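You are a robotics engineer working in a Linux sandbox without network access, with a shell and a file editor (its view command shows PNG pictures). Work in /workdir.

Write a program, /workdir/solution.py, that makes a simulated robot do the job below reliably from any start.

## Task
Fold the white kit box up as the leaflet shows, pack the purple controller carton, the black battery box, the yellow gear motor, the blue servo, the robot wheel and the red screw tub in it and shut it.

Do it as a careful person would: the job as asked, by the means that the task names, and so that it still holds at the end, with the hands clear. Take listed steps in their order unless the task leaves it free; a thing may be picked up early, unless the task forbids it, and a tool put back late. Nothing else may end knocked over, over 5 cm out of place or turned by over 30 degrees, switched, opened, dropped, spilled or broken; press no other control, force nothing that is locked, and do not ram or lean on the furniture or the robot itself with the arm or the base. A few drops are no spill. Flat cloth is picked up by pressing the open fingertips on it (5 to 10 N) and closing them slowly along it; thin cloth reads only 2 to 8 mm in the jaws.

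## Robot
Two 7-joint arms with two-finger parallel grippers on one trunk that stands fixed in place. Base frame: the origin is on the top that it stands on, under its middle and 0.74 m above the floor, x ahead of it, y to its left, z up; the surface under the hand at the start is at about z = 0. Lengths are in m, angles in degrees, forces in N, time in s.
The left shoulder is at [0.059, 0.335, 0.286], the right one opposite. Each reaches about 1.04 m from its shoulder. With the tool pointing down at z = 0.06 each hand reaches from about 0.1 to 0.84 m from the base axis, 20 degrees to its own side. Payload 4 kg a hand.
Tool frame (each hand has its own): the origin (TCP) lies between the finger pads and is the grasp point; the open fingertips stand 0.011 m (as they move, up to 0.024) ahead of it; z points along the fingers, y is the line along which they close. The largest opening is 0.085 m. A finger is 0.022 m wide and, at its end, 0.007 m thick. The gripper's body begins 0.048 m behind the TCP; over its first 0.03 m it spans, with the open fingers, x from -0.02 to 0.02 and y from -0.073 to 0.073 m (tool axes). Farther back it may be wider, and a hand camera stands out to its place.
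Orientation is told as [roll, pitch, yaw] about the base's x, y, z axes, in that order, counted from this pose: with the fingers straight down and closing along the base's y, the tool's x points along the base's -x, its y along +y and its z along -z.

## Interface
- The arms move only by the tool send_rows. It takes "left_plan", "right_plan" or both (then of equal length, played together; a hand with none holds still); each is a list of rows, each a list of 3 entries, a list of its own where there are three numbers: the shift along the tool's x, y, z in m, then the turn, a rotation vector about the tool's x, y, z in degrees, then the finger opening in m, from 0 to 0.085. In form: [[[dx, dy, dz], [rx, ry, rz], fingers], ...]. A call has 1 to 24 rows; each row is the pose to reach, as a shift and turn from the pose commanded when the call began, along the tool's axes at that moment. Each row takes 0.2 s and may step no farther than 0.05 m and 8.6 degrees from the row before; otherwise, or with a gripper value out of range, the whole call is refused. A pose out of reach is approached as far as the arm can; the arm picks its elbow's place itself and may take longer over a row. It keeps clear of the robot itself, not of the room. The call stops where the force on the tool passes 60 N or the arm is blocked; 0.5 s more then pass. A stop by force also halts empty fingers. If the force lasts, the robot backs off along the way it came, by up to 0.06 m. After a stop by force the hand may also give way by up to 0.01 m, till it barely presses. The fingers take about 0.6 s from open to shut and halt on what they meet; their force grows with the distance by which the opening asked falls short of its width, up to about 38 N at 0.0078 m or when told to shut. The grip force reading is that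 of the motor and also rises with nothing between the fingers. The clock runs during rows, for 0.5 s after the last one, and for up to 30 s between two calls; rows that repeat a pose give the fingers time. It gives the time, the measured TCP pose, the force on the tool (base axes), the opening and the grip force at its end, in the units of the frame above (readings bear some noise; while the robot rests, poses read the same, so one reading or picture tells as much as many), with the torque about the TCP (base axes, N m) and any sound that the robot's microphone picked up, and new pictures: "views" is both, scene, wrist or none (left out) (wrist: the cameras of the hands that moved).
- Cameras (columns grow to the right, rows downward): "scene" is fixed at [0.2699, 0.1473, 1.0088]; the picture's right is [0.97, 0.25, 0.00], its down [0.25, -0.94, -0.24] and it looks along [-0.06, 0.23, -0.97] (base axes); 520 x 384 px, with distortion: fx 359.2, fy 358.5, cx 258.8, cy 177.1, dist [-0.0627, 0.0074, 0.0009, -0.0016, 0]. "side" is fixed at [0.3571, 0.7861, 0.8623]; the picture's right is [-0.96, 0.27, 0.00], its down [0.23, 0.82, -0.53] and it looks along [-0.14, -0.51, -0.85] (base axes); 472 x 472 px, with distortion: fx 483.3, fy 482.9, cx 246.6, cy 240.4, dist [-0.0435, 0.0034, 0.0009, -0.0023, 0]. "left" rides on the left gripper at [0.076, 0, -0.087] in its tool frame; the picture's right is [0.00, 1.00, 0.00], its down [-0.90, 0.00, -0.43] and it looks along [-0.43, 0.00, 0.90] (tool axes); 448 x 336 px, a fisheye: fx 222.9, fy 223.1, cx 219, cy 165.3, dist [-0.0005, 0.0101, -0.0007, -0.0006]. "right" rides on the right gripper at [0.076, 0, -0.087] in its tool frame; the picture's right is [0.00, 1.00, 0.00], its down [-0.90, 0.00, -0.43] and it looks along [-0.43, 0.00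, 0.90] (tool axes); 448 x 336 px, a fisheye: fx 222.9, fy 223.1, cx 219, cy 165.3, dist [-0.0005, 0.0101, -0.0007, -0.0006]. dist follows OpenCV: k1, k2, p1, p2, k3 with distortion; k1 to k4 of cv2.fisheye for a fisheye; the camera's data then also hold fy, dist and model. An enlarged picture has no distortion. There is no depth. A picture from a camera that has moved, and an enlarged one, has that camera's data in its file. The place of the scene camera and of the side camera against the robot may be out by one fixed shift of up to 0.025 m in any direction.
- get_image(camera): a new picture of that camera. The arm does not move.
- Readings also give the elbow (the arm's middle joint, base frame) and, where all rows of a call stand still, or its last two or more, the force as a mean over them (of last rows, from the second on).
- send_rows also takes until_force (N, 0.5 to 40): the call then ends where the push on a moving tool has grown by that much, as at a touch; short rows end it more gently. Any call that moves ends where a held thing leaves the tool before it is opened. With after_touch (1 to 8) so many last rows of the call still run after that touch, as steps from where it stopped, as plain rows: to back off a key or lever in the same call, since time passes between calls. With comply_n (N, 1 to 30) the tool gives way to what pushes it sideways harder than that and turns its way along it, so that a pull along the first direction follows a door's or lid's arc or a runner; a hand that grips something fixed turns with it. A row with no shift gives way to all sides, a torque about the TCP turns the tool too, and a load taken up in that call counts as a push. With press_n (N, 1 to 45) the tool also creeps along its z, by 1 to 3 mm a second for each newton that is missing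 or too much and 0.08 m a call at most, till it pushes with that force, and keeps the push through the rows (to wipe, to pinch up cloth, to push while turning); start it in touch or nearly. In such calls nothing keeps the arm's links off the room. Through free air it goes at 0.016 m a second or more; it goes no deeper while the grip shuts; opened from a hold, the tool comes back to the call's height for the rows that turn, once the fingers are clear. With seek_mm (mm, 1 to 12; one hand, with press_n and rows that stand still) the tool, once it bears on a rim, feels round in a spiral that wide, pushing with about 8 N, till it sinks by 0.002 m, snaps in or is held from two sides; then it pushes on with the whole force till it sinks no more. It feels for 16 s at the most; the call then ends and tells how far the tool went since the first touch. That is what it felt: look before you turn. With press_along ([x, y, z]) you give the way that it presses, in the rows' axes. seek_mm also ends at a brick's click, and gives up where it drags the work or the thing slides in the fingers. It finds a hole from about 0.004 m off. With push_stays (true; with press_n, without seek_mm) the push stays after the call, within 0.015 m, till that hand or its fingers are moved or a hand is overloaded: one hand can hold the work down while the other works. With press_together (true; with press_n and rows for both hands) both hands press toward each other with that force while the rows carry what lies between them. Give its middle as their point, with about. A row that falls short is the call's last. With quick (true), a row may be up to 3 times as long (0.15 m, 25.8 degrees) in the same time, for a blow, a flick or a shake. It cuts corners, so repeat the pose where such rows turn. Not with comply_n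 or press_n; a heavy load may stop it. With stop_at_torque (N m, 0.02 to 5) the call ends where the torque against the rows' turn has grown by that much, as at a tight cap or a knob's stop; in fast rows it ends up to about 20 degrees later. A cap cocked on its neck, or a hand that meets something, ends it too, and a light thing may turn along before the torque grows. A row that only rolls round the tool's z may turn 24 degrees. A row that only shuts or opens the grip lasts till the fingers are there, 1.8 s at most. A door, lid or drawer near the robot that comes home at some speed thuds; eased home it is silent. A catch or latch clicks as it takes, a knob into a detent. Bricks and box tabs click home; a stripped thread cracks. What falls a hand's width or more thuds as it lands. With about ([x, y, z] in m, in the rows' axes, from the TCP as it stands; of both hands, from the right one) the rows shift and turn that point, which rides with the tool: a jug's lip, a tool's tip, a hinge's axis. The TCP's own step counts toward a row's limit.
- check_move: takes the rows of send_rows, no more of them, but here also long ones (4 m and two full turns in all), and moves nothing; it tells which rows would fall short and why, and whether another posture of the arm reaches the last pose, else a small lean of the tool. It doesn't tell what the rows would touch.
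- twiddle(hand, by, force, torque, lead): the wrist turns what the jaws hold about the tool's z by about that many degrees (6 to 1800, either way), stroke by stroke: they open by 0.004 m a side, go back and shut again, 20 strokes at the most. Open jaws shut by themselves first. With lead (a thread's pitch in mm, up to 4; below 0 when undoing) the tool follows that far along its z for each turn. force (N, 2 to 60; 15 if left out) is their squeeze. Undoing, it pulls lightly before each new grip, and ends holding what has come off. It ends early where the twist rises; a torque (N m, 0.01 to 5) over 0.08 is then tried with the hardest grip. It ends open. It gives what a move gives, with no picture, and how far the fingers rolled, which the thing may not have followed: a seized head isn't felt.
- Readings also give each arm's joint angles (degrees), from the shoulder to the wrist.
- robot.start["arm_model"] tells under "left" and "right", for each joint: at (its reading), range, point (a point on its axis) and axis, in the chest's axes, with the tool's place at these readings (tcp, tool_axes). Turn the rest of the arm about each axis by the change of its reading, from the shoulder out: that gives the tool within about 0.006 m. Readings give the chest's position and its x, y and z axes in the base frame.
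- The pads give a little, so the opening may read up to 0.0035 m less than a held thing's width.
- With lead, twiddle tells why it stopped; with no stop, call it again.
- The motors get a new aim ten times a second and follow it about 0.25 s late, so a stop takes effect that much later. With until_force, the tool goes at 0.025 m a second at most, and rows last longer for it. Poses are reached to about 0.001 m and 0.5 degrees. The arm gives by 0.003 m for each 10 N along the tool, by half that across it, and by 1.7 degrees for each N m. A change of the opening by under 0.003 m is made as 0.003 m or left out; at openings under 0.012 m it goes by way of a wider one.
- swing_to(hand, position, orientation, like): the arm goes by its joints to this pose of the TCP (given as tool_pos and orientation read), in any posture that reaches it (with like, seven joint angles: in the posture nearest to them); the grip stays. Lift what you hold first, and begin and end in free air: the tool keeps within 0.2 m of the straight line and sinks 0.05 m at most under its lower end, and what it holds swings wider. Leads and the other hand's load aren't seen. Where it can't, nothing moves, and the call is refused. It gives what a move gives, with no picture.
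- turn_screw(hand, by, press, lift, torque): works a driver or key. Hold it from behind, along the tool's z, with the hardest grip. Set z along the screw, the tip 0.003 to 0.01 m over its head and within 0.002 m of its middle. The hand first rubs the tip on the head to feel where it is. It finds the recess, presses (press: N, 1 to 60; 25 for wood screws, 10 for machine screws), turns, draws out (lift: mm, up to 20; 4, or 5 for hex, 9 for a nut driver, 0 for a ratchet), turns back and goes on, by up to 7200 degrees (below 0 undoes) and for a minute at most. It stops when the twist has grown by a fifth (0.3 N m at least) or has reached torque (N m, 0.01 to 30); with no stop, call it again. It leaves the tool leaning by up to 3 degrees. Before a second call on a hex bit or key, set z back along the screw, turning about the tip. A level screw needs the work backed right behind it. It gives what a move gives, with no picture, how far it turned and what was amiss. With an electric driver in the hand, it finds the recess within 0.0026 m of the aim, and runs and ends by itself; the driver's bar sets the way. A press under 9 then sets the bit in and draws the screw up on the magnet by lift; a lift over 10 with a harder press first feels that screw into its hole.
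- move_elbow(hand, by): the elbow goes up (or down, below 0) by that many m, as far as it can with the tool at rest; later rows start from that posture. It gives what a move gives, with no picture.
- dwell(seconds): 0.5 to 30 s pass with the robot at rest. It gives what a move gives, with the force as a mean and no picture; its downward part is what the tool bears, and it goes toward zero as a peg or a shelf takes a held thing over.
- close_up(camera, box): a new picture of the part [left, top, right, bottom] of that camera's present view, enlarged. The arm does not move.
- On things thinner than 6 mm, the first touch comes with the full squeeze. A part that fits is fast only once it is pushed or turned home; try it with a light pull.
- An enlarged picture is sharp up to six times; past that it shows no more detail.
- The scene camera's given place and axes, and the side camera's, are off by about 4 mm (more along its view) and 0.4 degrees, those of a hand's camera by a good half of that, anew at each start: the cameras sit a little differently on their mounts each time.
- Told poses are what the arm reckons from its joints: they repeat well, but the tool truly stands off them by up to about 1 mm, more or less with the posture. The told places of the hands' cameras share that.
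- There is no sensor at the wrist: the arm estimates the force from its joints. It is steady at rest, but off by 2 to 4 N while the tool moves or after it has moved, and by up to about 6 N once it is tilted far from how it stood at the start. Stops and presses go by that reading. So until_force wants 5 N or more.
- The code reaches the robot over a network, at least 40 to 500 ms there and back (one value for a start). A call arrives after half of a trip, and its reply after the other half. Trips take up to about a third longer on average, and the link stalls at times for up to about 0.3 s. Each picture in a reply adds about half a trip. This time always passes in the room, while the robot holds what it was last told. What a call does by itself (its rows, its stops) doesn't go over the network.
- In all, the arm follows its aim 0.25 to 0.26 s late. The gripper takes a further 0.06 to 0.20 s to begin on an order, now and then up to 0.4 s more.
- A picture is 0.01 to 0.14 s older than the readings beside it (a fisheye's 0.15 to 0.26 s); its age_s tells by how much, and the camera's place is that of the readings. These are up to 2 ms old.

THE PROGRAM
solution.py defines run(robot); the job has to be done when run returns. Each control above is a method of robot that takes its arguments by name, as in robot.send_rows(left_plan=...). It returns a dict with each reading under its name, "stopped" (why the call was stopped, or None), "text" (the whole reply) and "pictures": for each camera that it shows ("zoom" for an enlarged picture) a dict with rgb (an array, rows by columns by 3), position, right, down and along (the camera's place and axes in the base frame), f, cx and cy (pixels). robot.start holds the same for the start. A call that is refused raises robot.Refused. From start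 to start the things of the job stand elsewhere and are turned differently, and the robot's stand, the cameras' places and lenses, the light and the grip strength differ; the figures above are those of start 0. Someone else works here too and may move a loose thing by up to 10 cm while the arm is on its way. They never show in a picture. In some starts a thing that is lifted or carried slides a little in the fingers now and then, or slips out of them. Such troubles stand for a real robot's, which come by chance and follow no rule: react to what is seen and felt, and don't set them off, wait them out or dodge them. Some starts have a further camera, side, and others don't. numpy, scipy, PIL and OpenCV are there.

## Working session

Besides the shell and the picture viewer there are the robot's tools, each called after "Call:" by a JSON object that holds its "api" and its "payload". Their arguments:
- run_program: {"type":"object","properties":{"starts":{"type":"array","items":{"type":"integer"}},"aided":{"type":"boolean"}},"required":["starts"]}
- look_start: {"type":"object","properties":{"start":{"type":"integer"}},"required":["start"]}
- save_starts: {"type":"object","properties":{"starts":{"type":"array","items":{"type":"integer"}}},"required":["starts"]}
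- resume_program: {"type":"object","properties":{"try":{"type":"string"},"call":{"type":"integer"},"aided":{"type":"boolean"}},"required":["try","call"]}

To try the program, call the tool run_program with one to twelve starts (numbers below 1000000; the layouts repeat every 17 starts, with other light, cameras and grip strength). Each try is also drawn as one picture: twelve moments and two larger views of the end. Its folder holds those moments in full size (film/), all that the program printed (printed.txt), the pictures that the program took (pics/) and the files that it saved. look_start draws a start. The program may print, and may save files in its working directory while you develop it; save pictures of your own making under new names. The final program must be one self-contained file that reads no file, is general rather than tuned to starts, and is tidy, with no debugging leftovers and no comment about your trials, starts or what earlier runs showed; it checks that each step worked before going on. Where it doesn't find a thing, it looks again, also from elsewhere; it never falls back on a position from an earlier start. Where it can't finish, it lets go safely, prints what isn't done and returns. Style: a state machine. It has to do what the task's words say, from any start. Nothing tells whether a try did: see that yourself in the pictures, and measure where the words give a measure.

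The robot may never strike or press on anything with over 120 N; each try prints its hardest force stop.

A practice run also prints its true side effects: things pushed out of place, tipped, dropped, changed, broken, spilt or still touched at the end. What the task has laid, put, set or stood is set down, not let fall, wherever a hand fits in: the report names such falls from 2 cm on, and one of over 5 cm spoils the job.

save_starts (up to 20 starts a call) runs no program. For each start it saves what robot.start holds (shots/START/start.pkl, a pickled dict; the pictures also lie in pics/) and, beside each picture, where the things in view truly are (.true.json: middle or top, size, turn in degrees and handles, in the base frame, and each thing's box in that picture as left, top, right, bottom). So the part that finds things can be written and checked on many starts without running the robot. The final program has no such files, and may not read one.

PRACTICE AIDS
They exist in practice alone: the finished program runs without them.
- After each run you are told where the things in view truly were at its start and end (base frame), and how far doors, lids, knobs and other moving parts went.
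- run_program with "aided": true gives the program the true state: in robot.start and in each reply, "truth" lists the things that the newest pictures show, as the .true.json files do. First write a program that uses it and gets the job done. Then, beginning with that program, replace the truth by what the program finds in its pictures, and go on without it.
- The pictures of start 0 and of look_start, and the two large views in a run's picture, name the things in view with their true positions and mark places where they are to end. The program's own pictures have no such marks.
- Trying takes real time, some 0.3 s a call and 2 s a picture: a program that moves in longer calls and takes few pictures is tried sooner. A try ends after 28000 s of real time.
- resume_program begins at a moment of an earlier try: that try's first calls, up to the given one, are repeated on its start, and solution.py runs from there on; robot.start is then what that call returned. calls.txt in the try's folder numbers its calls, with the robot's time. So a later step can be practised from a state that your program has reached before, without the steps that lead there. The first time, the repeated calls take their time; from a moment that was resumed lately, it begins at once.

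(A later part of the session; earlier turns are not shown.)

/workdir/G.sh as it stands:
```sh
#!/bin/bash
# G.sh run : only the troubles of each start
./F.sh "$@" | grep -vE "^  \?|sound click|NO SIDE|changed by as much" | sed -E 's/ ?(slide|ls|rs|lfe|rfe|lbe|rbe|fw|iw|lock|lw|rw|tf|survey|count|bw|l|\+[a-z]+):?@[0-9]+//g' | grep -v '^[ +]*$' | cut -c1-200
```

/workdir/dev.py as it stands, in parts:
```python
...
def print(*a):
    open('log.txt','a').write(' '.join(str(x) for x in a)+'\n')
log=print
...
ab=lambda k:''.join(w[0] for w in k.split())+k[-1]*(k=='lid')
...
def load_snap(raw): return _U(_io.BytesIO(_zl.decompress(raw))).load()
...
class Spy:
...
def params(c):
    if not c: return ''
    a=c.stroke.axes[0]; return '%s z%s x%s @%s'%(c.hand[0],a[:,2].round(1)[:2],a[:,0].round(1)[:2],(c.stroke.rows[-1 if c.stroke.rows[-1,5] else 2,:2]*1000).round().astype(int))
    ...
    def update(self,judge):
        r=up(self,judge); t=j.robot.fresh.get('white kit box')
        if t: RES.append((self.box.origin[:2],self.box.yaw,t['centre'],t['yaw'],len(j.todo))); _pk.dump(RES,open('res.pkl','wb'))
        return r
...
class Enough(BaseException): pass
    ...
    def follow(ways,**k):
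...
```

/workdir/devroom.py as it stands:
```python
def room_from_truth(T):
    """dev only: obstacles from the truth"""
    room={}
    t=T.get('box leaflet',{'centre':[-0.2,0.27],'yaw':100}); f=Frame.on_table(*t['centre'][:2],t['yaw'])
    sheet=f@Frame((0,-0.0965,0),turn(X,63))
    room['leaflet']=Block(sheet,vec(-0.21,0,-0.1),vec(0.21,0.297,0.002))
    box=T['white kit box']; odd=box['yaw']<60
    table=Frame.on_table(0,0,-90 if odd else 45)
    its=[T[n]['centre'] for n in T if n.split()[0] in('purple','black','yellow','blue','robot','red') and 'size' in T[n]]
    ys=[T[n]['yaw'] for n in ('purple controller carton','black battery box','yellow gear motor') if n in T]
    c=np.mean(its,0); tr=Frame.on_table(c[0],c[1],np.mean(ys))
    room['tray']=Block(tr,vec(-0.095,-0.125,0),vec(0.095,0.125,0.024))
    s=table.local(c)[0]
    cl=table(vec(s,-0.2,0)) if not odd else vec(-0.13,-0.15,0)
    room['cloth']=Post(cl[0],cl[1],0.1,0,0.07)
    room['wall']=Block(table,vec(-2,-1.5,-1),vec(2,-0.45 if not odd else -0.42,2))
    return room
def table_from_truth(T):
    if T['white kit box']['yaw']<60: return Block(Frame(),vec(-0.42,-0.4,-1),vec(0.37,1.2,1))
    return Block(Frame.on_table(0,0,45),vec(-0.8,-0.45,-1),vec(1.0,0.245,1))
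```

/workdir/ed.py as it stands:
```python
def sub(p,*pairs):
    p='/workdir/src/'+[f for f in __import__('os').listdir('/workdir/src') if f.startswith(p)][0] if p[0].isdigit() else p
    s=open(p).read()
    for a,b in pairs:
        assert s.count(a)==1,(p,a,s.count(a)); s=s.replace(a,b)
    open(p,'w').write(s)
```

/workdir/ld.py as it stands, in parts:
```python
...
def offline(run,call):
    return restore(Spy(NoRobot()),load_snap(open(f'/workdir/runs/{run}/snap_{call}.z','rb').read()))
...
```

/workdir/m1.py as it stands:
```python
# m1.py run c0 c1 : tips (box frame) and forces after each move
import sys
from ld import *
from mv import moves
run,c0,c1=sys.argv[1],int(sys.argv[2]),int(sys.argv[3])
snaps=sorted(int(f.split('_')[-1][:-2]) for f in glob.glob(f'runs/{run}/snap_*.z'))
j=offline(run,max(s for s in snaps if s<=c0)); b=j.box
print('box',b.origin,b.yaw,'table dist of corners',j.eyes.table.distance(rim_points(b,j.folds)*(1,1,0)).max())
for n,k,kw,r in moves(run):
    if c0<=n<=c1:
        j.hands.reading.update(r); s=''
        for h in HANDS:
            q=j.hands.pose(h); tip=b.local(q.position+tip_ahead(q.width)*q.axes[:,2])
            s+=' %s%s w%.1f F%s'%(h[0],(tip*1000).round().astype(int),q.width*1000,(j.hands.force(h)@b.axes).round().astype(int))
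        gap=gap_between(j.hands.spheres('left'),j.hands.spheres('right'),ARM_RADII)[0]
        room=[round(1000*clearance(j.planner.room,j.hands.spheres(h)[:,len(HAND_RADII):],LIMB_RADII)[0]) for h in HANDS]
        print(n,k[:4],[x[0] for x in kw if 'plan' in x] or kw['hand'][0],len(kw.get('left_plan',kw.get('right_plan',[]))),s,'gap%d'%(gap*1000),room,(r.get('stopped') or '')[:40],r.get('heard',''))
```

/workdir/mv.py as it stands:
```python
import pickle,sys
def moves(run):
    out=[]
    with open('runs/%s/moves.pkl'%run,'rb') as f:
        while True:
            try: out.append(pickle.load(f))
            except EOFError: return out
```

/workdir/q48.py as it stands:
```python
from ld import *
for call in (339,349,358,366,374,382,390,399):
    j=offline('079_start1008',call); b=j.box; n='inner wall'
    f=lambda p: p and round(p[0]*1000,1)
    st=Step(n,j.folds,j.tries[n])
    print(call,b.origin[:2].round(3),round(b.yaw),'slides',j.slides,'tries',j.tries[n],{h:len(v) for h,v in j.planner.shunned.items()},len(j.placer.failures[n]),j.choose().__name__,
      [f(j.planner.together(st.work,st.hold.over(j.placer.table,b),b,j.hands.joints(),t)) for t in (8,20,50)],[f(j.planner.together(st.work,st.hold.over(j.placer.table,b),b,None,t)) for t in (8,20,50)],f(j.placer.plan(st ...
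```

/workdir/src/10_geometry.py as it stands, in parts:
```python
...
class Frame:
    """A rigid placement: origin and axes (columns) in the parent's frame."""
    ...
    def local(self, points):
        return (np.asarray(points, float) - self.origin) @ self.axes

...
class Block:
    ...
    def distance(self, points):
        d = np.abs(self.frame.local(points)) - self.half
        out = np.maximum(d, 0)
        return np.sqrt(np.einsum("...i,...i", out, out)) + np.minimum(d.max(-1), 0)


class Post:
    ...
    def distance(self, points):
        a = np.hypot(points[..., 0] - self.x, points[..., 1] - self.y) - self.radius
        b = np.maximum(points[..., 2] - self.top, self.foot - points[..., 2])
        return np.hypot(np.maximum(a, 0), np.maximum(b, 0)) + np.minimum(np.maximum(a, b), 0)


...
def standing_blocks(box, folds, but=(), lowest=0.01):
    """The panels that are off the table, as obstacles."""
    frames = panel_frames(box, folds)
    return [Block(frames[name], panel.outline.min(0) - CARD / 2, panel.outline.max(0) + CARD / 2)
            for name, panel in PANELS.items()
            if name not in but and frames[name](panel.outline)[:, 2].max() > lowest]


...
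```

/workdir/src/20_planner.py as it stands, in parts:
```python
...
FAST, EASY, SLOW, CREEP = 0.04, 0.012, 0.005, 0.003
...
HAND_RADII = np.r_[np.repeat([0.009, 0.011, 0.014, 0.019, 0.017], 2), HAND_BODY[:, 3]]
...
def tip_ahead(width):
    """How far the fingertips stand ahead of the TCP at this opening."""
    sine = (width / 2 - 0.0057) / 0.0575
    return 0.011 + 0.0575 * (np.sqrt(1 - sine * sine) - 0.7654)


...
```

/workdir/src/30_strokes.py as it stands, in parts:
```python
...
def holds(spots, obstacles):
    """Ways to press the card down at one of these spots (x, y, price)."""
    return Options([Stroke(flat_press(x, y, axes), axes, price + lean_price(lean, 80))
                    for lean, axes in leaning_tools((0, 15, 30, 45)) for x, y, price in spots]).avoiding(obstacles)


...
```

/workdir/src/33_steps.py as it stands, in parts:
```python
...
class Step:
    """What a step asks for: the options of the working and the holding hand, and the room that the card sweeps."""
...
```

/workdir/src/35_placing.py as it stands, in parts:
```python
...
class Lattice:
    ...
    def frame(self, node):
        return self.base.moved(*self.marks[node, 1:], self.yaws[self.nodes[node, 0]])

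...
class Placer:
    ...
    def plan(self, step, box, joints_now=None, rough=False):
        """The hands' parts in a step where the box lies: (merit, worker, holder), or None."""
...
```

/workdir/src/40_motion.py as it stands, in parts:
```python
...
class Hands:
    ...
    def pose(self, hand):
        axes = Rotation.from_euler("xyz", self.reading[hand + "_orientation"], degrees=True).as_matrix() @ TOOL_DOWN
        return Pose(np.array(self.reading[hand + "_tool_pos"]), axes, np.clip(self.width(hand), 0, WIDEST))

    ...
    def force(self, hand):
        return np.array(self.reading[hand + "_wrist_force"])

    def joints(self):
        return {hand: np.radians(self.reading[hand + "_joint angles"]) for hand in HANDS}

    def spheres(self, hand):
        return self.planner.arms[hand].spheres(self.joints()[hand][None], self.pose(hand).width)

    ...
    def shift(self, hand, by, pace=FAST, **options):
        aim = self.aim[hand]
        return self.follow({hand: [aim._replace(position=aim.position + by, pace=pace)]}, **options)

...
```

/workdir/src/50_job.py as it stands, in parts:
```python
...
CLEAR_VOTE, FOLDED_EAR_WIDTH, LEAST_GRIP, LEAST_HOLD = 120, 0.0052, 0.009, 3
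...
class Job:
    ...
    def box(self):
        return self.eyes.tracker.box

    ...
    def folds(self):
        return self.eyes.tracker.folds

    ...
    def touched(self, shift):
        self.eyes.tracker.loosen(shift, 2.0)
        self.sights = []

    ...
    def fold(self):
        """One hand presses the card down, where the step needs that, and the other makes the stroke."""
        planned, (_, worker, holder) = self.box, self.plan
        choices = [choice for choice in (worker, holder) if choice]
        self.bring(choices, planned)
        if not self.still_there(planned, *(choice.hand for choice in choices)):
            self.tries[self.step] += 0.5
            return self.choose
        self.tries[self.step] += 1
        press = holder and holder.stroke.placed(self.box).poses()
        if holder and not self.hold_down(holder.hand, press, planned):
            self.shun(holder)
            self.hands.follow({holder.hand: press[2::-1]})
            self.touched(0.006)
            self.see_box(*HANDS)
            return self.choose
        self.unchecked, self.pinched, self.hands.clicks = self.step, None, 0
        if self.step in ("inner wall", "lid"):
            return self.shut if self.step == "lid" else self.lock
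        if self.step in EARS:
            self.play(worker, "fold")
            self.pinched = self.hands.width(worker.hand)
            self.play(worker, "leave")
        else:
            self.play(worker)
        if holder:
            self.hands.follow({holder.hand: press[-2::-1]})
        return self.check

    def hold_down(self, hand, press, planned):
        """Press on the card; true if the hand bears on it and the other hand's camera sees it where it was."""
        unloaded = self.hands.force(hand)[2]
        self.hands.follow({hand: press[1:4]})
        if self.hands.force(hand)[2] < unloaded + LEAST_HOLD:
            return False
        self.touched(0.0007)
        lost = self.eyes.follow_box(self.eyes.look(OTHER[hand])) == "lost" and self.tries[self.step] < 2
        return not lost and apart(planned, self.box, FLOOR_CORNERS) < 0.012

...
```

```bash
cd /workdir; python3 m1.py 079_start1019 205 290; sed -n 1,138p src/30_strokes.py
```

```text
box [0.1668 0.1693 0.    ] -3.535929326784937 table dist of corners 0.004631453468194879
207 swin r 0  l[ 12 -68 102] w0.0 F[2 1 1] r[102   0 101] w44.4 F[0 0 0] gap45 [309, 105]  
208 send ['r'] 1  l[ 12 -68 102] w0.0 F[1 1 1] r[101   0 100] w36.4 F[-1 -1 -1] gap46 [309, 106]  
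211 send ['r'] 13  l[ 12 -68 102] w0.0 F[2 1 1] r[101   1  26] w2.0 F[-1  1  1] gap54 [309, 109]  
212 send ['r'] 2  l[ 12 -68 102] w0.0 F[2 1 1] r[101   9  26] w2.0 F[ 0 -1  0] gap60 [309, 108]  
213 send ['r'] 4  l[ 12 -68 102] w0.0 F[2 1 1] r[101  10 100] w36.0 F[-1  0 -1] gap49 [309, 105]  
216 swin l 0  l[-46 -68 207] w0.0 F[3 1 1] r[101  10 100] w36.0 F[-1  0  0] gap93 [392, 105]  
217 swin l 0  l[-125  -40  275] w0.0 F[2 0 3] r[101  10 100] w36.0 F[-1  0  0] gap133 [386, 105]  
218 swin l 0  l[-153  -28  292] w0.0 F[1 0 1] r[101  10 100] w36.0 F[-1  0  0] gap136 [384, 105]  
219 swin l 0  l[-170  -66  313] w0.0 F[2 1 1] r[101  10 100] w36.0 F[-1  0  0] gap136 [382, 105]  
220 swin l 0  l[-234  -14  386] w0.0 F[ 0 -1 -1] r[101  10 100] w36.0 F[-1  1  0] gap136 [369, 105]  
221 swin r 0  l[-234  -14  386] w0.0 F[ 1 -1 -1] r[  19 -206  102] w36.0 F[ 0  1 -1] gap208 [369, 46]  
222 swin l 0  l[ 26  -9 250] w0.0 F[1 0 0] r[  19 -205  101] w36.0 F[ 0  1 -1] gap48 [367, 46]  
223 swin l 0  l[ 47   6 220] w0.0 F[ 1 -2  2] r[  19 -205  101] w36.0 F[ 0  1 -1] gap58 [332, 46]  
224 swin l 0  l[ 53  55 101] w0.0 F[1 1 0] r[  19 -205  102] w36.0 F[ 0  1 -1] gap100 [250, 46]  
225 send ['r', 'l'] 1  l[ 54  54 102] w0.0 F[1 1 0] r[  18 -206   99] w0.0 F[ 0  0 -1] gap101 [250, 47]  
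229 send ['l'] 6  l[32 52 15] w0.0 F[2 2 3] r[  18 -206   99] w0.0 F[0 0 0] gap96 [239, 47] stopped in row 6 (left hand): the force  
230 send ['r'] 1  l[32 52 16] w0.0 F[3 0 1] r[  18 -206   99] w20.1 F[0 0 0] gap97 [236, 47]  
231 send ['r'] 3  l[32 52 16] w0.0 F[3 0 1] r[  18 -206  126] w20.1 F[ 0  0 -1] gap105 [236, 43]  
232 send ['l'] 1  l[32 52 16] w20.1 F[ 3 -1  2] r[  18 -206  126] w20.1 F[ 0  0 -1] gap105 [236, 43]  
233 send ['l'] 10  l[ 49  54 128] w20.1 F[2 3 1] r[  18 -206  126] w20.1 F[ 0  0 -1] gap90 [294, 43]  
237 swin r 0  l[ 49  54 128] w20.1 F[2 3 0] r[  18 -206   99] w20.1 F[0 0 0] gap91 [293, 48]  
238 swin l 0  l[66 55 99] w20.1 F[1 4 1] r[  18 -206  100] w20.1 F[0 0 0] gap133 [174, 48]  
239 send ['r', 'l'] 1  l[66 56 98] w0.0 F[2 1 1] r[  18 -206  100] w0.0 F[0 1 0] gap133 [173, 48]  
243 send ['l'] 6  l[35 54 38] w0.0 F[3 4 6] r[  18 -206  100] w0.0 F[0 0 0] gap128 [169, 48] stopped in row 5 (left hand): the force  
244 send ['r'] 1  l[35 54 39] w0.0 F[3 0 4] r[  18 -206  100] w20.1 F[0 1 0] gap128 [168, 48]  
245 send ['r'] 3  l[35 54 39] w0.0 F[3 1 4] r[  18 -206  125] w20.1 F[-1  0 -1] gap139 [168, 43]  
246 send ['l'] 1  l[36 54 41] w19.2 F[ 4  1 12] r[  18 -206  125] w20.1 F[-1  1 -1] gap137 [172, 43]  
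247 send ['l'] 9  l[ 59  55 133] w20.1 F[2 1 0] r[  18 -206  125] w20.1 F[-1  0 -1] gap123 [208, 43]  
251 swin r 0  l[ 58  55 133] w20.1 F[2 1 0] r[  18 -206  100] w20.1 F[0 0 0] gap121 [207, 48]  
252 swin l 0  l[65 55 98] w20.1 F[3 0 1] r[  19 -206  100] w20.1 F[0 1 0] gap133 [174, 48]  
253 send ['r', 'l'] 1  l[65 55 99] w0.0 F[2 2 2] r[  18 -206  100] w0.0 F[-1  2 -1] gap136 [176, 46]  
257 send ['l'] 6  l[39 53 33] w0.3 F[-1  0  2] r[  18 -206  100] w0.0 F[-1  2 -1] gap133 [175, 46] stopped in row 5 (left hand): the force  
258 send ['r'] 1  l[39 53 35] w0.0 F[1 1 2] r[  18 -206  100] w20.1 F[-1  2 -1] gap134 [170, 46]  
259 send ['r'] 3  l[39 53 35] w0.0 F[1 1 2] r[  18 -206  126] w20.1 F[ 0  0 -2] gap143 [170, 42]  
260 send ['l'] 1  l[39 53 35] w20.1 F[1 1 3] r[  18 -206  125] w20.1 F[ 0  0 -2] gap142 [170, 42]  
261 send ['l'] 9  l[ 65  56 132] w20.1 F[1 0 1] r[  18 -206  125] w20.1 F[ 0  1 -2] gap129 [212, 42]  
265 swin r 0  l[ 65  56 132] w20.1 F[1 0 1] r[  18 -206  100] w20.1 F[-1  0  0] gap126 [210, 49]  
266 swin l 0  l[65 56 99] w20.1 F[2 0 0] r[  18 -206  100] w20.1 F[-1  0  0] gap134 [175, 49]  
267 send ['r', 'l'] 1  l[65 56 99] w0.0 F[3 0 1] r[  18 -206  100] w0.0 F[-1 -1 -1] gap134 [175, 47]  
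271 send ['l'] 6  l[42 53 33] w0.0 F[2 0 5] r[  18 -206  100] w0.0 F[-1 -1  0] gap134 [171, 47] stopped in row 5 (left hand): the force  
272 send ['r'] 1  l[43 53 34] w0.0 F[3 0 7] r[  18 -206  100] w20.1 F[-1  0 -1] gap135 [169, 47]  
273 send ['r'] 3  l[43 53 34] w0.0 F[3 0 7] r[  18 -206  126] w20.1 F[-1 -1 -1] gap144 [169, 43]  
274 send ['l'] 1  l[43 53 33] w20.1 F[3 2 2] r[  18 -206  125] w20.1 F[-1 -1 -1] gap143 [170, 42]  
275 send ['l'] 9  l[ 67  56 131] w20.1 F[2 3 2] r[  18 -206  125] w20.1 F[-1 -1 -1] gap130 [210, 42]  
279 swin r 0  l[ 67  56 130] w20.1 F[2 3 2] r[  18 -207  100] w20.1 F[-1  1 -1] gap128 [210, 47]  
280 swin l 0  l[65 55 99] w20.1 F[2 1 0] r[  18 -207  100] w20.1 F[-1  1 -1] gap135 [175, 47]  
281 send ['r', 'l'] 1  l[65 56 99] w0.0 F[3 2 0] r[  19 -206  100] w0.0 F[0 0 0] gap133 [176, 49]  
285 send ['l'] 6  l[42 53 30] w8.0 F[4 0 1] r[  19 -206  100] w0.0 F[-1  0  0] gap135 [169, 49] stopped in row 5 (left hand): the force  
286 send ['r'] 1  l[43 53 31] w0.0 F[3 2 1] r[  19 -206  100] w20.1 F[-1  0  0] gap136 [168, 49]  
287 send ['r'] 3  l[43 53 31] w0.0 F[3 2 1] r[  19 -206  126] w20.1 F[ 0  1 -2] gap145 [168, 45]  
288 send ['l'] 1  l[43 53 31] w20.1 F[3 2 1] r[  18 -206  126] w20.1 F[ 0  0 -2] gap145 [169, 44]  
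289 send ['l'] 9  l[ 68  55 132] w20.1 F[3 2 3] r[  18 -206  126] w20.1 F[ 0  1 -1] gap130 [213, 44]  
# ---------------------------------------------------------------- strokes, in the box's frame

HOVER, LEANS = 0.10, (0, -12, 12, -24, 24, -35, 35)
EDGE_BITES = (0.005, 0.0065, 0.008)
STEADYING_FORCE, HOLDING_FORCE, SEATING_FORCE = 15, 24, 38
CURLED_OVER = 72
LID_PRESS, PROP = 0.062, vec(0.0752, 0.039)
FURTHEST = {"side": 182, "wing": 182, "flap": 132}


def tool_axes(along, x_axis):
    """Tool axes with the fingers pointing along one way and the camera's side as near as may be to another."""
    along = unit(np.asarray(along, float))
    x_axis = unit(x_axis - along * (x_axis @ along))
    return np.c_[x_axis, np.cross(along, x_axis), along]


def corner_drop(axes):
    """How far the lowest corner of the shut fingertips lies under their middle."""
    return FINGER_HALF_WIDTH * abs(axes[2, 0]) + FINGER_THICKNESS * abs(axes[2, 1])


def lean_price(degrees, free=45.0):
    return 0.012 * (degrees / free) ** 2


def leaning_tools(leans, bearings=8, rolls=4):
    """Tool axes that lean from the upright by these angles, to all sides and with several rolls."""
    for lean in leans:
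        for bearing in np.arange(bearings if lean else 1) * 360 / bearings:
            count = rolls if lean else 2 * rolls
            for roll in np.arange(count) * 360 / count:
                yield lean, turn(Z, bearing) @ turn(X, lean) @ turn(Z, roll) @ TOOL_DOWN


def pressing_rows(touch, axes, force):
    return [(*(touch + unit(Z - axes[:, 2]) * HOVER), 0, FAST), (*(touch + 0.008 * Z), 0, FAST), (*touch, 0, SLOW),
            (*touch, 0, 0.008, force)]


def flat_press(x, y, axes):
    return pressing_rows(vec(x, y, CARD + corner_drop(axes)), axes, HOLDING_FORCE)


def wall_press(x, axes):
    """The middle of the fingers' ends bears on the top of the front wall."""
    slopes = np.abs(axes[:2, 2] / axes[2, 2])
    return pressing_rows(vec(x, -0.0725, HEIGHT + slopes @ (0.007, 0.003)), axes, STEADYING_FORCE)


def holds(spots, obstacles):
    """Ways to press the card down at one of these spots (x, y, price)."""
    return Options([Stroke(flat_press(x, y, axes), axes, price + lean_price(lean, 80))
                    for lean, axes in leaning_tools((0, 15, 30, 45)) for x, y, price in spots]).avoiding(obstacles)


def swept_blocks(folds, changes):
    """The standing panels before, during and after a fold."""
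    blocks = standing_blocks(Frame(), folds)
    for change in changes:
        moving = [name for name in PANELS if carried_by(name, change)]
        blocks += standing_blocks(Frame(), {**folds, **change}, but=set(PANELS) - set(moving), lowest=0)
    return blocks


def edge_strokes(hinge, way, spots):
    """The shut fingers' narrow side leads along a way (outward, up, pace) across a crease."""
    strokes = []
    for (along, price), lean, facing in itertools.product(spots, LEANS, (1, -1)):
        axes = turn(X, lean) @ tool_axes(-Z, facing * X)
        rows = [(out + FINGER_HALF_WIDTH, along, up + corner_drop(axes), 0, pace) for out, up, pace in way]
        strokes.append(Stroke(rows, axes, price + lean_price(lean)).placed(hinge))
    return Options(strokes)


def peel_way(length, pivot, misses):
    """Bear on a flat panel's edge, the harder the more often it got away, take it up and let it spring back."""
    clear, radius = pivot + length + 0.009, length - np.interp(misses, range(len(EDGE_BITES)), EDGE_BITES)
    arc = [(pivot + out, up, 0.007) for out, up in (polar(radius, angle) for angle in (8, 16, 30, 45, 60))]
    return [(clear, HOVER, FAST), (clear, 0.01, FAST), (clear, -0.002, SLOW), (pivot + radius, -0.0015, SLOW),
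            *arc, (clear, arc[-1][1] - 0.006, EASY), (clear, 0.01, FAST)]


def flatten_strokes(name, folds, misses):
    """Take a flat panel up and lay it over, so that it springs back to nearly upright."""
    panel, furthest = PANELS[name], FURTHEST[name.split()[-1]]
    way, radius = peel_way(panel.length, 0, misses), panel.length - 0.014
    way.append((panel.length - 0.002, 0.003, EASY))
    for angle in np.linspace(30, furthest, 9):
        out, up = polar(radius, angle)
        way.append((out, up + 2 * CARD * max(angle - 90, 0) / 90, 0.007))
    way += way[-1:] * 4 + [(way[-1][0], 0.06, EASY), (way[-1][0], HOVER, FAST)]
    reach = {"wing": 0.02, "side": 0.03, "flap": 0.055}[name.split()[-1]]
    spots = [(along, 0.05 * abs(along)) for along in np.linspace(-reach, reach, 5)]
    moving = [other for other in PANELS if carried_by(other, [name])]
    flat = {**folds, **{other: 172 if other == name else -85 for other in moving}}
    return edge_strokes(panel.hinge, way, spots).avoiding(standing_blocks(Frame(), flat, but=[name]))


def curl_strokes(folds, misses):
    """Take the inner wall up and push it on till the front wall stands and the inner wall lies over the box."""
    wall, inner = PANELS["front wall"], PANELS["inner wall"]
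    way = peel_way(inner.length + 0.002, wall.length + 0.0028, misses)
    way += [(0.11, 0.002, EASY), (0.105, 0.007, SLOW), (0.098, 0.02, SLOW), (0.085, 0.028, SLOW), (0.07, 0.033, SLOW),
            (0.05, 0.045, SLOW), (0.025, 0.062, SLOW), (-0.007, 0.068, SLOW), (-0.028, 0.06, SLOW),
            (-0.02, 0.125, EASY)]
    spots = [(along, 0.05 * abs(along)) for along in (0, -0.022, 0.022)]
    moving = [other for other in PANELS if carried_by(other, ["front wall"])]
    return edge_strokes(wall.hinge, way, spots).avoiding(standing_blocks(Frame(), folds, but=moving))


def ear_strokes(side, end, folds):
    """The outer finger takes an ear round its crease, the inner one takes over and shuts it against the side.

    The push is low and rising, or the ear's tip would dig into the card under it. The way is that of the inner
    finger's pad, from the side's corner: outward, ahead, up, the opening and the pace."""
    out, ahead = (-X if side == "left" else X), (-Y if end == "front" else Y)
    corner = out * (HALF_X - CARD / 2) + ahead * 0.0722
    way, parts = in_parts(
        fold=[(-0.012, 0.024, HOVER, 0.067, FAST), (-0.012, 0.024, 0.016, 0.067, 0.025),
              (-0.05, 0.028, 0.017, 0.06, EASY), (-0.072, 0.031, 0.022, 0.06, SLOW),
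              (-0.08, 0.022, 0.026, 0.05, SLOW), (-0.078, -0.004, 0.03, 0.04, SLOW),
              (-0.05, -0.004, 0.03, 0.012, 0.008), (-0.042, 0.005, 0.031, 0.012, SLOW),
              (-0.038, 0.005, 0.031, 0.066, EASY), (-0.036, -0.033, 0.028, 0.064, 0.007),
              (-0.024, -0.033, 0.026, 0.03, 0.007), (-0.012, -0.033, 0.026, 0.016, CREEP),
              *[(-0.004, -0.033, 0.026, 0.004, CREEP)] * 2],
        leave=[(-0.045, -0.033, 0.026, 0.044, 0.008), (-0.045, -0.033, HOVER, 0.044, 0.02)])
    strokes = []
    for lean, tilt, facing in itertools.product((0, -12, 15, 28, 40), (0, -10, 10), (1, -1)):
        axes = tool_axes(-Z - ahead * np.tan(np.radians(lean)) - out * np.tan(np.radians(tilt)), facing * ahead)
        back = FINGER_HALF_WIDTH + max(0.0, -0.026 * np.tan(np.radians(lean)))
        rows = [(*(corner + out * (pad + width / 2) + ahead * (lead + back) + Z * up), width, pace)
                for pad, lead, up, width, pace in way]
        strokes.append(Stroke(rows, axes, lean_price(lean, 60 if lean > 0 else 25) + lean_price(tilt, 18), **parts))
    moving = [name for name in PANELS if name in (f"{side} side", f"{side} {end} ear")]
    return Options(strokes).avoiding(standing_blocks(Frame(), folds, but=moving))
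```

```bash
cd /workdir; grep -n "def standing_blocks" -A16 src/10_geometry.py; cat > q51.py <<'E'
from ld import *
np.set_printoptions(precision=3,suppress=True)
for call in (215,236,250):
    j=offline('079_start1019',call); b=j.box; n='front wall'
    st=Step(n,j.folds,j.tries[n]); p=j.placer.plan(st,b,j.hands.joints()); h=p[2]
    print(call,{ab(k):round(v) for k,v in j.folds.items() if abs(v)>3},round(p[0]*1000),params(h),h.room)
    sp=b.local(h.spheres[-1][:len(HAND_RADII)])
    for blk in standing_blocks(Frame(),j.folds):
        g=blk.distance(sp)-HAND_RADII
        if g.min()<0.01: print('   ',blk.frame.origin,blk.half,g.argmin(),round(g.min()*1000,1),sp[g.argmin()])
E
python3 q51.py; ls runs/079_start1019/pics | awk -F_ '$1>=95 && $1<=125' | tr '\n' ' ' | cut -c1-900; cat pic.py
```

```text
181:def standing_blocks(box, folds, but=(), lowest=0.01):
182-    """The panels that are off the table, as obstacles."""
183-    frames = panel_frames(box, folds)
184-    return [Block(frames[name], panel.outline.min(0) - CARD / 2, panel.outline.max(0) + CARD / 2)
185-            for name, panel in PANELS.items()
186-            if name not in but and frames[name](panel.outline)[:, 2].max() > lowest]
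187-
188-
189-def dense_outline(outline, step):
190-    ends = np.roll(outline, -1, 0)
191-    counts = np.ceil(np.linalg.norm(ends - outline, axis=1) / step).astype(int)
192-    return np.concatenate([np.linspace(a, b, n, endpoint=False) for a, b, n in zip(outline, ends, counts)])
193-
194-
195-RIMS = {name: dense_outline(panel.outline, 0.02) for name, panel in PANELS.items()}
196-
197-
215 {'ls': 88, 'lfe': 93, 'lbe': 90, 'rs': 91, 'rfe': 92, 'rbe': 90} 5 l z[-0.5  0. ] x[-0. -1.] @[30 50] 0.014562638633796011
    [0.101 0.    0.027] [0.027 0.073 0.001] 6 -1.4 [0.082 0.05  0.047]
    [0.07  0.072 0.027] [0.025 0.031 0.001] 6 2.5 [0.082 0.05  0.047]
236 {'ls': 87, 'lfe': 93, 'lbe': 90, 'rs': 80, 'rfe': 93, 'rbe': 90} 5 l z[-0.5 -0.5] x[0.5 0.5] @[30  0] 0.01368663355864594
    [0.105 0.    0.027] [0.027 0.073 0.001] 9 0.6 [0.109 0.009 0.072]
    [0.076 0.072 0.032] [0.025 0.031 0.001] 8 -2.3 [0.039 0.079 0.072]
250 {'ls': 88, 'lfe': 93, 'lbe': 90, 'rs': 77, 'rfe': 92, 'rbe': 90} 6 l z[-0.7  0. ] x[-0. -1.] @[30 50] 0.01236407517870683
    [0.107 0.    0.027] [0.027 0.073 0.001] 10 -3.6 [0.109 0.05  0.086]
    [0.078 0.072 0.034] [0.025 0.031 0.001] 6 2.5 [0.091 0.05  0.033]
098_right.json 098_right.png 099_scene.json 099_scene.png 109_left.json 109_left.png 110_right.json 110_right.png 111_scene.json 111_scene.png 113_left.json 113_left.png 119_left.json 119_left.png 120_right.json 120_right.png 121_scene.json 121_scene.png 122_side.json 122_side.png 125_left.json 125_left.png 
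# pic.py out-cols run:call[:cam] ... : picture taken at a get_image call (or the next one after it)
import sys,glob,re,cv2,lib,os
def pics_of(run):
    calls=[l.split() for l in open(f'runs/{run}/calls.txt')]; ids=[int(c[0]) for c in calls if c[3]=='get_image']
    fs=sorted(f for f in glob.glob(f'runs/{run}/pics/*.png') if not os.path.basename(f).startswith('000'))
    return list(zip(ids,fs))
if __name__=='__main__':
    ims=[]
    for a in sys.argv[2:]:
        run,call,*cam=a.split(':'); run=os.path.basename(glob.glob(f'runs/{int(run.split("_")[0]):03d}_start{run.split("_")[1]}')[0])
        c,f=[(c,f) for c,f in pics_of(run) if c>=int(call) and (cam[0] in f if cam else 'left' in f or 'right' in f)][0]
        im=cv2.imread(f); sc=float(os.environ.get('SC',1)); im=cv2.resize(im,None,fx=sc,fy=sc,interpolation=cv2.INTER_AREA)
        ims.append(cv2.putText(im,'%s:%d'%(run[9:],c),(4,16),0,0.55,(0,255,255),1))
    cv2.imwrite('v/a.png',lib.grid(ims,int(sys.argv[1])))
```

```bash
cd /workdir; cat > q52.py <<'E'
from ld import *
from mv import moves
import re,pickle
rows=[]
for d in sorted(glob.glob('runs/06[78]*')+glob.glob('runs/07[039]*')):
    run=d[5:]
    try: L=open(d+'/log.txt').read(); ms=moves(run)
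    except Exception: continue
    folds=[(m.group(1),int(m.group(2)),m.group(3)) for m in re.finditer(r'FOLD (.*?) t=\d+ call=(\d+) m-?\d+ .*?\| (\w)',L)]
    for name,call,h in folds:
        if name in('back wall','lid'): continue
        try: j=offline(run,call)
        except Exception: continue
        hand={'l':'left','r':'right'}[h]; prev=None
        for n,k,kw,r in ms:
            if n<=call: continue
            if n>call+30: break
            if k=='send_rows' and list(x for x in kw if 'plan' in x)==[hand+'_plan'] and prev:
                j.hands.reading.update(r); q=j.hands.pose(hand); tip=j.box.local(q.position+tip_ahead(q.width)*q.axes[:,2])
                if tip[2]<0.05:
                    sp=j.hands.spheres(hand)[0][:len(HAND_RADII)]; bl=standing_blocks(j.box,j.folds)
                    if bl:
                        g=np.min([b.distance(sp)-HAND_RADII for b in bl],0)
                        rows.append((run,name,n,g.min()*1000,int(g.argmin()),j.hands.force(hand)[2]-prev[hand+'_wrist_force'][2],np.hypot(*j.hands.force(hand)[:2]),tip[2]*1000,bool(r['stopped'])))
                break
            prev=r
pickle.dump(rows,open('holds.pkl','wb'))
E
time python3 q52.py; python3 - <<'E'
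import pickle,numpy as np
rows=pickle.load(open('/workdir/holds.pkl','rb')); print(len(rows))
g=np.array([r[3] for r in rows]); F=np.array([r[5] for r in rows])
for a,b in ((-20,-4),(-4,-2),(-2,0),(0,2),(2,4),(4,7),(7,10),(10,15),(15,200)):
    m=(g>=a)&(g<b); print(a,b,m.sum(),np.percentile(F[m],[5,50,95,100]).round() if m.any() else '')
for r in sorted(rows,key=lambda r:r[3])[:22]: print(r[0],r[1],r[2],np.round(r[3:8],1),r[8])
E
```

```text
Still running in the background as job /tmp/bash_jobs.1000/c259327bf0e8 (pid 19660).
```

```bash
cd /workdir; nproc; uptime; ls runs | grep -c "^06[78]\|^07[039]"
```

```text
2
 01:02:23 up 19:06,  0 users,  load average: 1.02, 0.96, 0.74
58
```

```bash
cd /workdir; kill -- -$(cat /tmp/bash_jobs.1000/c259327bf0e8/pid); python3 - <<'E'
s=open('q52.py').read()
s=s.replace("""        try: j=offline(run,call)
        except Exception: continue
""","""        try:
            if j is None: j=offline(run,call)
            j.eyes.tracker=load_snap(open(f'{d}/snap_{call}.z','rb').read())['eyes']['tracker']
        except Exception as e: continue
""").replace("rows=[]\n","rows=[]; j=None\n").replace("    folds=[","    j=None\n    folds=[")
s=s.replace("rows=[]; j=None\n","rows=[]\nPlacer.__init__=lambda s,p: setattr(s,'failures',{})\n")
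open('q52.py','w').write(s)
E
time timeout 200 python3 q52.py; python3 - <<'E'
import pickle,numpy as np
rows=pickle.load(open('/workdir/holds.pkl','rb')); print(len(rows))
g=np.array([r[3] for r in rows]); F=np.array([r[5] for r in rows])
for a,b in ((-20,-4),(-4,-2),(-2,0),(0,2),(2,4),(4,7),(7,10),(10,15),(15,200)):
    m=(g>=a)&(g<b); print(a,b,m.sum(),np.percentile(F[m],[5,50,95,100]).round() if m.any() else '')
for r in sorted(rows,key=lambda r:r[3])[:22]: print(r[0],r[1],r[2],np.round(r[3:8],1),r[8])
E
```

```text
601
-20 -4 1 [2. 2. 2. 2.]
-4 -2 7 [ 1. 22. 23. 24.]
-2 0 7 [ 9. 19. 25. 25.]
0 2 22 [16. 22. 25. 27.]
2 4 39 [17. 20. 27. 28.]
4 7 36 [15. 21. 25. 26.]
7 10 56 [14. 19. 27. 28.]
10 15 118 [16. 22. 28. 29.]
15 200 315 [15. 24. 28. 30.]
079_start1019 front wall 285 [-8.   6.   1.9  3.8 29.8] True
079_start1019 front wall 309 [-3.7  6.  22.4  2.6  1.5] False
073_start161 inner wall 249 [-3.7  7.  19.5  1.1  1.5] False
079_start1011 inner wall 334 [-3.5  6.  23.5  0.4  1.9] False
079_start1019 front wall 257 [-3.2  6.  -0.4  0.8 33.4] True
079_start1019 front wall 271 [-2.9  6.   4.   2.1 33.3] True
068_start114 left back ear 213 [-2.7 10.  22.4  4.4  8.8] False
079_start1019 front wall 321 [-2.4  6.  22.   6.3  3.7] False
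079_start1008 inner wall 327 [-1.7  7.  18.6  3.7  1.8] False
079_start1015 left back ear 235 [-1.6  7.  17.7  0.9  5.2] False
073_start162 left back ear 133 [-0.9 17.  21.3  2.4  9.5] False
070_start149 left wing 393 [-0.8 10.  24.1  2.5  9.3] False
070_start148 inner wall 269 [-0.6  6.  17.5  3.3  2.1] False
079_start1019 front wall 243 [-0.5  6.   5.4  4.4 38.4] True
067_start92 inner wall 159 [-0.3  7.  24.8  7.6  2. ] False
070_start135 front wall 244 [ 0.1 10.  18.7  2.3  8.9] False
068_start103 inner wall 183 [ 0.2  7.  24.8  5.6  5.3] False
079_start1014 inner wall 203 [ 0.2  7.  22.   2.6  4.7] False
079_start1019 front wall 229 [ 0.3  6.   2.8  2.9 15.4] True
067_start92 front wall 144 [ 0.3  7.  25.   7.2  1.6] False
068_start115 inner wall 252 [ 0.4  6.  24.4  4.5  5. ] False
079_start1010 inner wall 200 [ 0.5  7.  22.1  4.6  4.2] False
real	0m11.896s
user	0m10.250s
sys	0m0.985s
```

```bash
cd /workdir; PYTHONPATH=. python3 - <<'E'
from ed import sub
sub('50',("""            self.hands.follow({holder.hand: press[2::-1]})
            self.touched(0.006)
""","""            self.hands.shift(holder.hand, Z * 0.02, SLOW)
            self.hands.follow({holder.hand: press[:1]})
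            self.touched(0.006)
"""),("""        self.hands.follow({hand: press[1:4]})
        if self.hands.force(hand)[2] < unloaded + LEAST_HOLD:
""","""        stopped = not self.hands.follow({hand: press[1:4]}, may_stop=True)
        if stopped or self.hands.force(hand)[2] < unloaded + LEAST_HOLD:
"""))
E
grep -v "^    " runs/079_start1011/log.txt | grep -v "^CHECK\|cpu" | cut -c1-200 | head -60; ./G.sh 079
```

```text
SURVEY None t=0 call=0 
SLIDE left side t=51 call=33 
FOLD left side t=66 call=49 m10 r z[0. 0.] x[1. 0.] @[-174  -15] | l z[0.  0.7] x[-1.  0.] @[ 75 -50]
   -> OK ls=85/86 lfe=-36/-36 lbe=-38/-39 pinch None moved 1,0  votes [-2839 -4075 -4458 -2512 -1385 -2329     0]
SLIDE right side t=108 call=69 
FOLD right side t=128 call=78 m3 r z[ 0.  -0.2] x[1. 0.] @[174  15] | l z[ 0.3 -0. ] x[-1.  0.] @[-30 -50]
   -> FAILED rs=81/? rfe=-36/? rbe=-35/? pinch None moved 0,0  votes [-13124 -11718  -8229  -5019  -1656   -864      0]
SLIDE right side t=160 call=97 
FOLD right side t=184 call=108 m7 r z[0. 0.] x[1. 0.] @[174   0] | l z[ 0.5 -0.5] x[-0.7 -0.7] @[-30  50]
   -> OK rs=89/91 rfe=-44/-39 rbe=-40/-41 pinch None moved 0,0  votes [-12085 -10422  -7245  -5055  -1564   -570      0]
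SLIDE left front ear t=216 call=124 
SLIDE left front ear t=242 call=135 
FOLD left front ear t=273 call=145 m19 l z[0.  0.5] x[ 0.  -0.9] @[ -80 -111] | r z[0. 0.] x[-0. -1.] @[30 50]
   -> OK lfe=93/93 pinch 0.0065 moved 1,0  votes [-4214 -3830 -2380  -811  -491  -250     0]
FOLD left back ear t=305 call=162 m17 r z[0. 0.] x[-0. -1.] @[-80 111] | l z[0.  0.7] x[ 1. -0.] @[ 30 -50]
   -> OK lbe=95/100 pinch 0.0068 moved 1,0  votes [-676 -615 -700 -486 -366 -363    0]
SLIDE right front ear t=340 call=179 
FOLD right back ear t=364 call=188 m16 r z[ 0.2 -0.3] x[-0. -1.] @[ 80 111] | l z[0.  0.5] x[ 1. -0.] @[ 30 -50]
   -> FAILED rbe=-3/? pinch 0.0027 moved 0,0  votes [-1089  -677     0  -205  -270  -337  -311]
FOLD right front ear t=394 call=206 m15 l z[0.2 0.5] x[ 0.1 -0.9] @[  80 -111] | r z[-0.2 -0.2] x[-0.7 -0.7] @[30 50]
   -> FAILED rfe=2/? pinch 0.0024 moved 1,-1  votes [-3720 -2741     0  -985 -1073 -1272 -1184]
FOLD right front ear t=426 call=224 m15 l z[0.2 0.5] x[ 0.1 -0.9] @[  80 -111] | r z[-0.2 -0.2] x[-0.7 -0.7] @[30 50]
   -> FAILED rfe=19/? pinch 0.0044 moved 2,0  votes [-3554 -3006 -1369     0  -159  -366  -280]
SLIDE right front ear t=455 call=241 
FOLD right back ear t=479 call=250 m6 r z[-0.  -0.3] x[0. 1.] @[ 80 111] | l z[0.2 0.2] x[ 0.7 -0.7] @[ 30 -50]
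   -> OK rbe=88/93 pinch 0.0068 moved 0,1  votes [-2684 -1814  -922  -241  -241  -242     0]
FOLD right front ear t=518 call=271 m14 r z[0.2 0. ] x[0. 1.] @[  80 -111] | l z[ 0.2 -0.2] x[-0.7 -0.7] @[  0 105]
   -> OK rfe=89/91 rbe=85/93 pinch 0.0095 moved 2,-2  votes [ -668  -608 -1069  -791  -492  -255     0]
FOLD front wall t=553 call=290 m18 l z[0.2 0. ] x[ 0. -1.] @[ -22 -207] | r z[-0.  -0.5] x[0.  0.9] @[30  0]
   -> OK fw=37/40 wt=42/36 iw=6/6 rbe=86/93 pinch None moved 0,0  votes [-16829 -15491 -12165  -4029      0]
SLIDE inner wall t=587 call=308 
SLIDE inner wall t=615 call=318 
FOLD inner wall t=633 call=327 m-3 l z[-0.6  0. ] x[0.8 0. ] @[  60 -105] | r z[ 0.3 -0.1] x[0. 1.] @[-15  45]
LOCK inner wall t=643 call=335 
   sound click, click
   -> OK fw=91/90 wt=90/95 iw=90/84 pinch None moved 1,0  votes [-18911 -11623  -7643      0]
FOLD tuck flap t=674 call=351 m11 r z[0.2 0. ] x[0. 1.] @[  0 335] | l z[0.4 0.4] x[-0.6 -0.6] @[-75 150]
   -> OK tf=63/66 pinch None moved 1,-1  votes [-7496 -5871 -3996 -1723     0]
SLIDE left wing t=701 call=366 
FOLD right wing t=729 call=379 m14 r z[ 0.  -0.2] x[1. 0.] @[163 226] | l z[0.4 0.4] x[ 0.7 -0.7] @[-30 200]
   -> OK rw=93/92 pinch None moved 0,0  votes [-5969 -5948 -4201 -1567  -757     0]
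FOLD left wing t=765 call=397 m14 r z[0. 0.] x[1. 0.] @[-163  216] | l z[0.5 0.5] x[ 0.7 -0.7] @[ 75 150]
   -> OK lw=92/92 pinch None moved 2,-1  votes [-1139 -1811 -1854 -1361 -1152     0]
SLIDE back wall t=789 call=413 
FOLD back wall t=810 call=423 m6 l z[ 0. -0.] x[-1.  0.] @[  0 270] | r z[ 0.6 -0. ] x[-0. -1.] @[-60 -72]
   -> OK bw=24/? ld=1/2 pinch None moved 1,0  votes [ -5147  -1935  -9283 -11965  -4257  -1864      0]
SEEK purple controller carton t=846 call=442 
FETCH yellow gear motor t=858 call=449 
STOW yellow gear motor t=871 call=458 
FETCH purple controller carton t=887 call=468 
STOW purple controller carton t=898 call=477 
FETCH red screw tub t=909 call=486 
STOW red screw tub t=921 call=495 
FETCH black battery box t=934 call=504 
STOW black battery box t=947 call=513 
FETCH robot wheel t=959 call=522 
STOW robot wheel t=972 call=531 
FETCH blue servo t=983 call=540 
STOW blue servo t=996 call=549 
COUNT blue servo t=1007 call=558 
# runs/079_start1003 
 seek:@362 
  The box is folded, packed and shut.
  END t=1185
# runs/079_start1006 
  REDO right side
  forced redo right side
 seek:@300 
 seek:@368 
  The box is folded, packed and shut.
  END t=997
# runs/079_start1008 
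  REDO right side
  forced redo right side
  inner wall: a pose is out of reach
 recover:@330 
  !!-> FAILED fw=44/? wt=32/? iw=13/? pinch None moved 3,0  votes [    0 -3393 -4810 -9878]
 give_up:@407 
  Not done: inner wall, left wing, right wing, tuck flap, back wall, purple controller carton, black battery box, yellow gear motor, blue servo, robot wheel, red screw tub, lid
  END t=918
# runs/079_start1010 
  REDO left side
  forced redo left side
 seek:@292 
  The box is folded, packed and shut.
  END t=968
# runs/079_start1011 
  !!-> FAILED rs=81/? rfe=-36/? rbe=-35/? pinch None moved 0,0  votes [-13124 -11718  -8229  -5019  -1656   -864      0]
  !!-> FAILED rbe=-3/? pinch 0.0027 moved 0,0  votes [-1089  -677     0  -205  -270  -337  -311]
  !!-> FAILED rfe=2/? pinch 0.0024 moved 1,-1  votes [-3720 -2741     0  -985 -1073 -1272 -1184]
  !!-> FAILED rfe=19/? pinch 0.0044 moved 2,0  votes [-3554 -3006 -1369     0  -159  -366  -280]
 seek:@442 
  The box is folded, packed and shut.
  END t=1092
# runs/079_start1012 
  REDO right side
  forced redo right side
  inner wall: a pose is out of reach
 recover:@289 
 seek:@450 
  The box is folded, packed and shut.
  END t=1225
# runs/079_start1013 
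  !!-> FAILED rw=0/? pinch None moved 0,0  votes [    0  -920 -1562 -1998 -4185 -2982]
 seek:@299 
  The box is folded, packed and shut.
  END t=897
# runs/079_start1014 
  !!-> FAILED rw=7/? pinch None moved 1,0  votes [    0  -485  -689  -406 -3821 -1740]
 seek:@309 
  The box is folded, packed and shut.
  END t=1019
# runs/079_start1015 
  REDO left side
  forced redo left side
 seek:@448 
  The box is folded, packed and shut.
  END t=1488
# runs/079_start1016 
 seek:@473 
  The box is folded, packed and shut.
  END t=1216
# runs/079_start1019 
  REDO right side
  forced redo right side
  stopped send_rows stopped in row 6 (left hand): the force on the tool passed its limit at 64 N (the readings are from after the stop); the commanded pose is now the measured one
  front wall: stopped in row 6 (left hand): the force on the tool passed its limit at 64 N (the readings are from after the stop); the commanded pose is now the measured one
 recover:@229 
  stopped send_rows stopped in row 5 (left hand): the force on the tool passed its limit at 74 N (the readings are from after the stop); the commanded pose is now the measured one
  front wall: stopped in row 5 (left hand): the force on the tool passed its limit at 74 N (the readings are from after the stop); the commanded pose is now the measured one
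 recover:@243 
  stopped send_rows stopped in row 5 (left hand): the force on the tool passed its limit at 73 N (the readings are from after the stop); the commanded pose is now the measured one
  front wall: stopped in row 5 (left hand): the force on the tool passed its limit at 73 N (the readings are from after the stop); the commanded pose is now the measured one
 recover:@257 
  stopped send_rows stopped in row 5 (left hand): the force on the tool passed its limit at 67 N (the readings are from after the stop); the commanded pose is now the measured one
  front wall: stopped in row 5 (left hand): the force on the tool passed its limit at 67 N (the readings are from after the stop); the commanded pose is now the measured one
 recover:@271 
  stopped send_rows stopped in row 5 (left hand): the force on the tool passed its limit at 64 N (the readings are from after the stop); the commanded pose is now the measured one
  front wall: stopped in row 5 (left hand): the force on the tool passed its limit at 64 N (the readings are from after the stop); the commanded pose is now the measured one
 recover:@285 
  stopped send_rows stopped in row 12 (right hand): the held thing left the tool; the commanded pose is now the measured one
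  !!-> FAILED rw=0/? pinch None moved 0,0  votes [    0  -746 -2731 -5068 -5923 -5919]
 seek:@470 
  The box is folded, packed and shut.
  END t=1234
# runs/079_start194 
  REDO left side
  !!-> FAILED ls=0/? lfe=0/? lbe=0/? pinch None moved 0,0  votes [    0 -3790 -5620 -6745 -6757 -9358 -7759]
  forced redo left side
  !!-> FAILED rbe=52/? pinch 0.002 moved 2,0  votes [-1228  -405   -58   -27     0  -662  -440]
 seek:@332 
  The box is folded, packed and shut.
  END t=904
```

```bash
cd /workdir; sed -i 's/for call in (339,349,358,366,374,382,390,399)/for call in (349,358,366)/; s/(8,20,50)/(8,)/g' q48.py; timeout 120 python3 q48.py; cat mk.sh; ./mk.sh; python3 -m py_compile solution.py && echo ok
```

```text
349 [0.154 0.133] 95 slides 1 tries 1 {'left': 0, 'right': 0} 1 slide [None] [np.float64(2.0)] None
358 [0.172 0.15 ] 90 slides 2 tries 1 {'left': 0, 'right': 0} 1 fold [None] [np.float64(1.2)] None
366 [0.154 0.132] 95 slides 3 tries 1 {'left': 0, 'right': 0} 1 fold [None] [np.float64(2.2)] None
#!/bin/bash
cd /workdir; cat src/[1-5]*.py dev.py "$@" > solution.py; python3 -c "import ast;ast.parse(open('solution.py').read())"
ok
```

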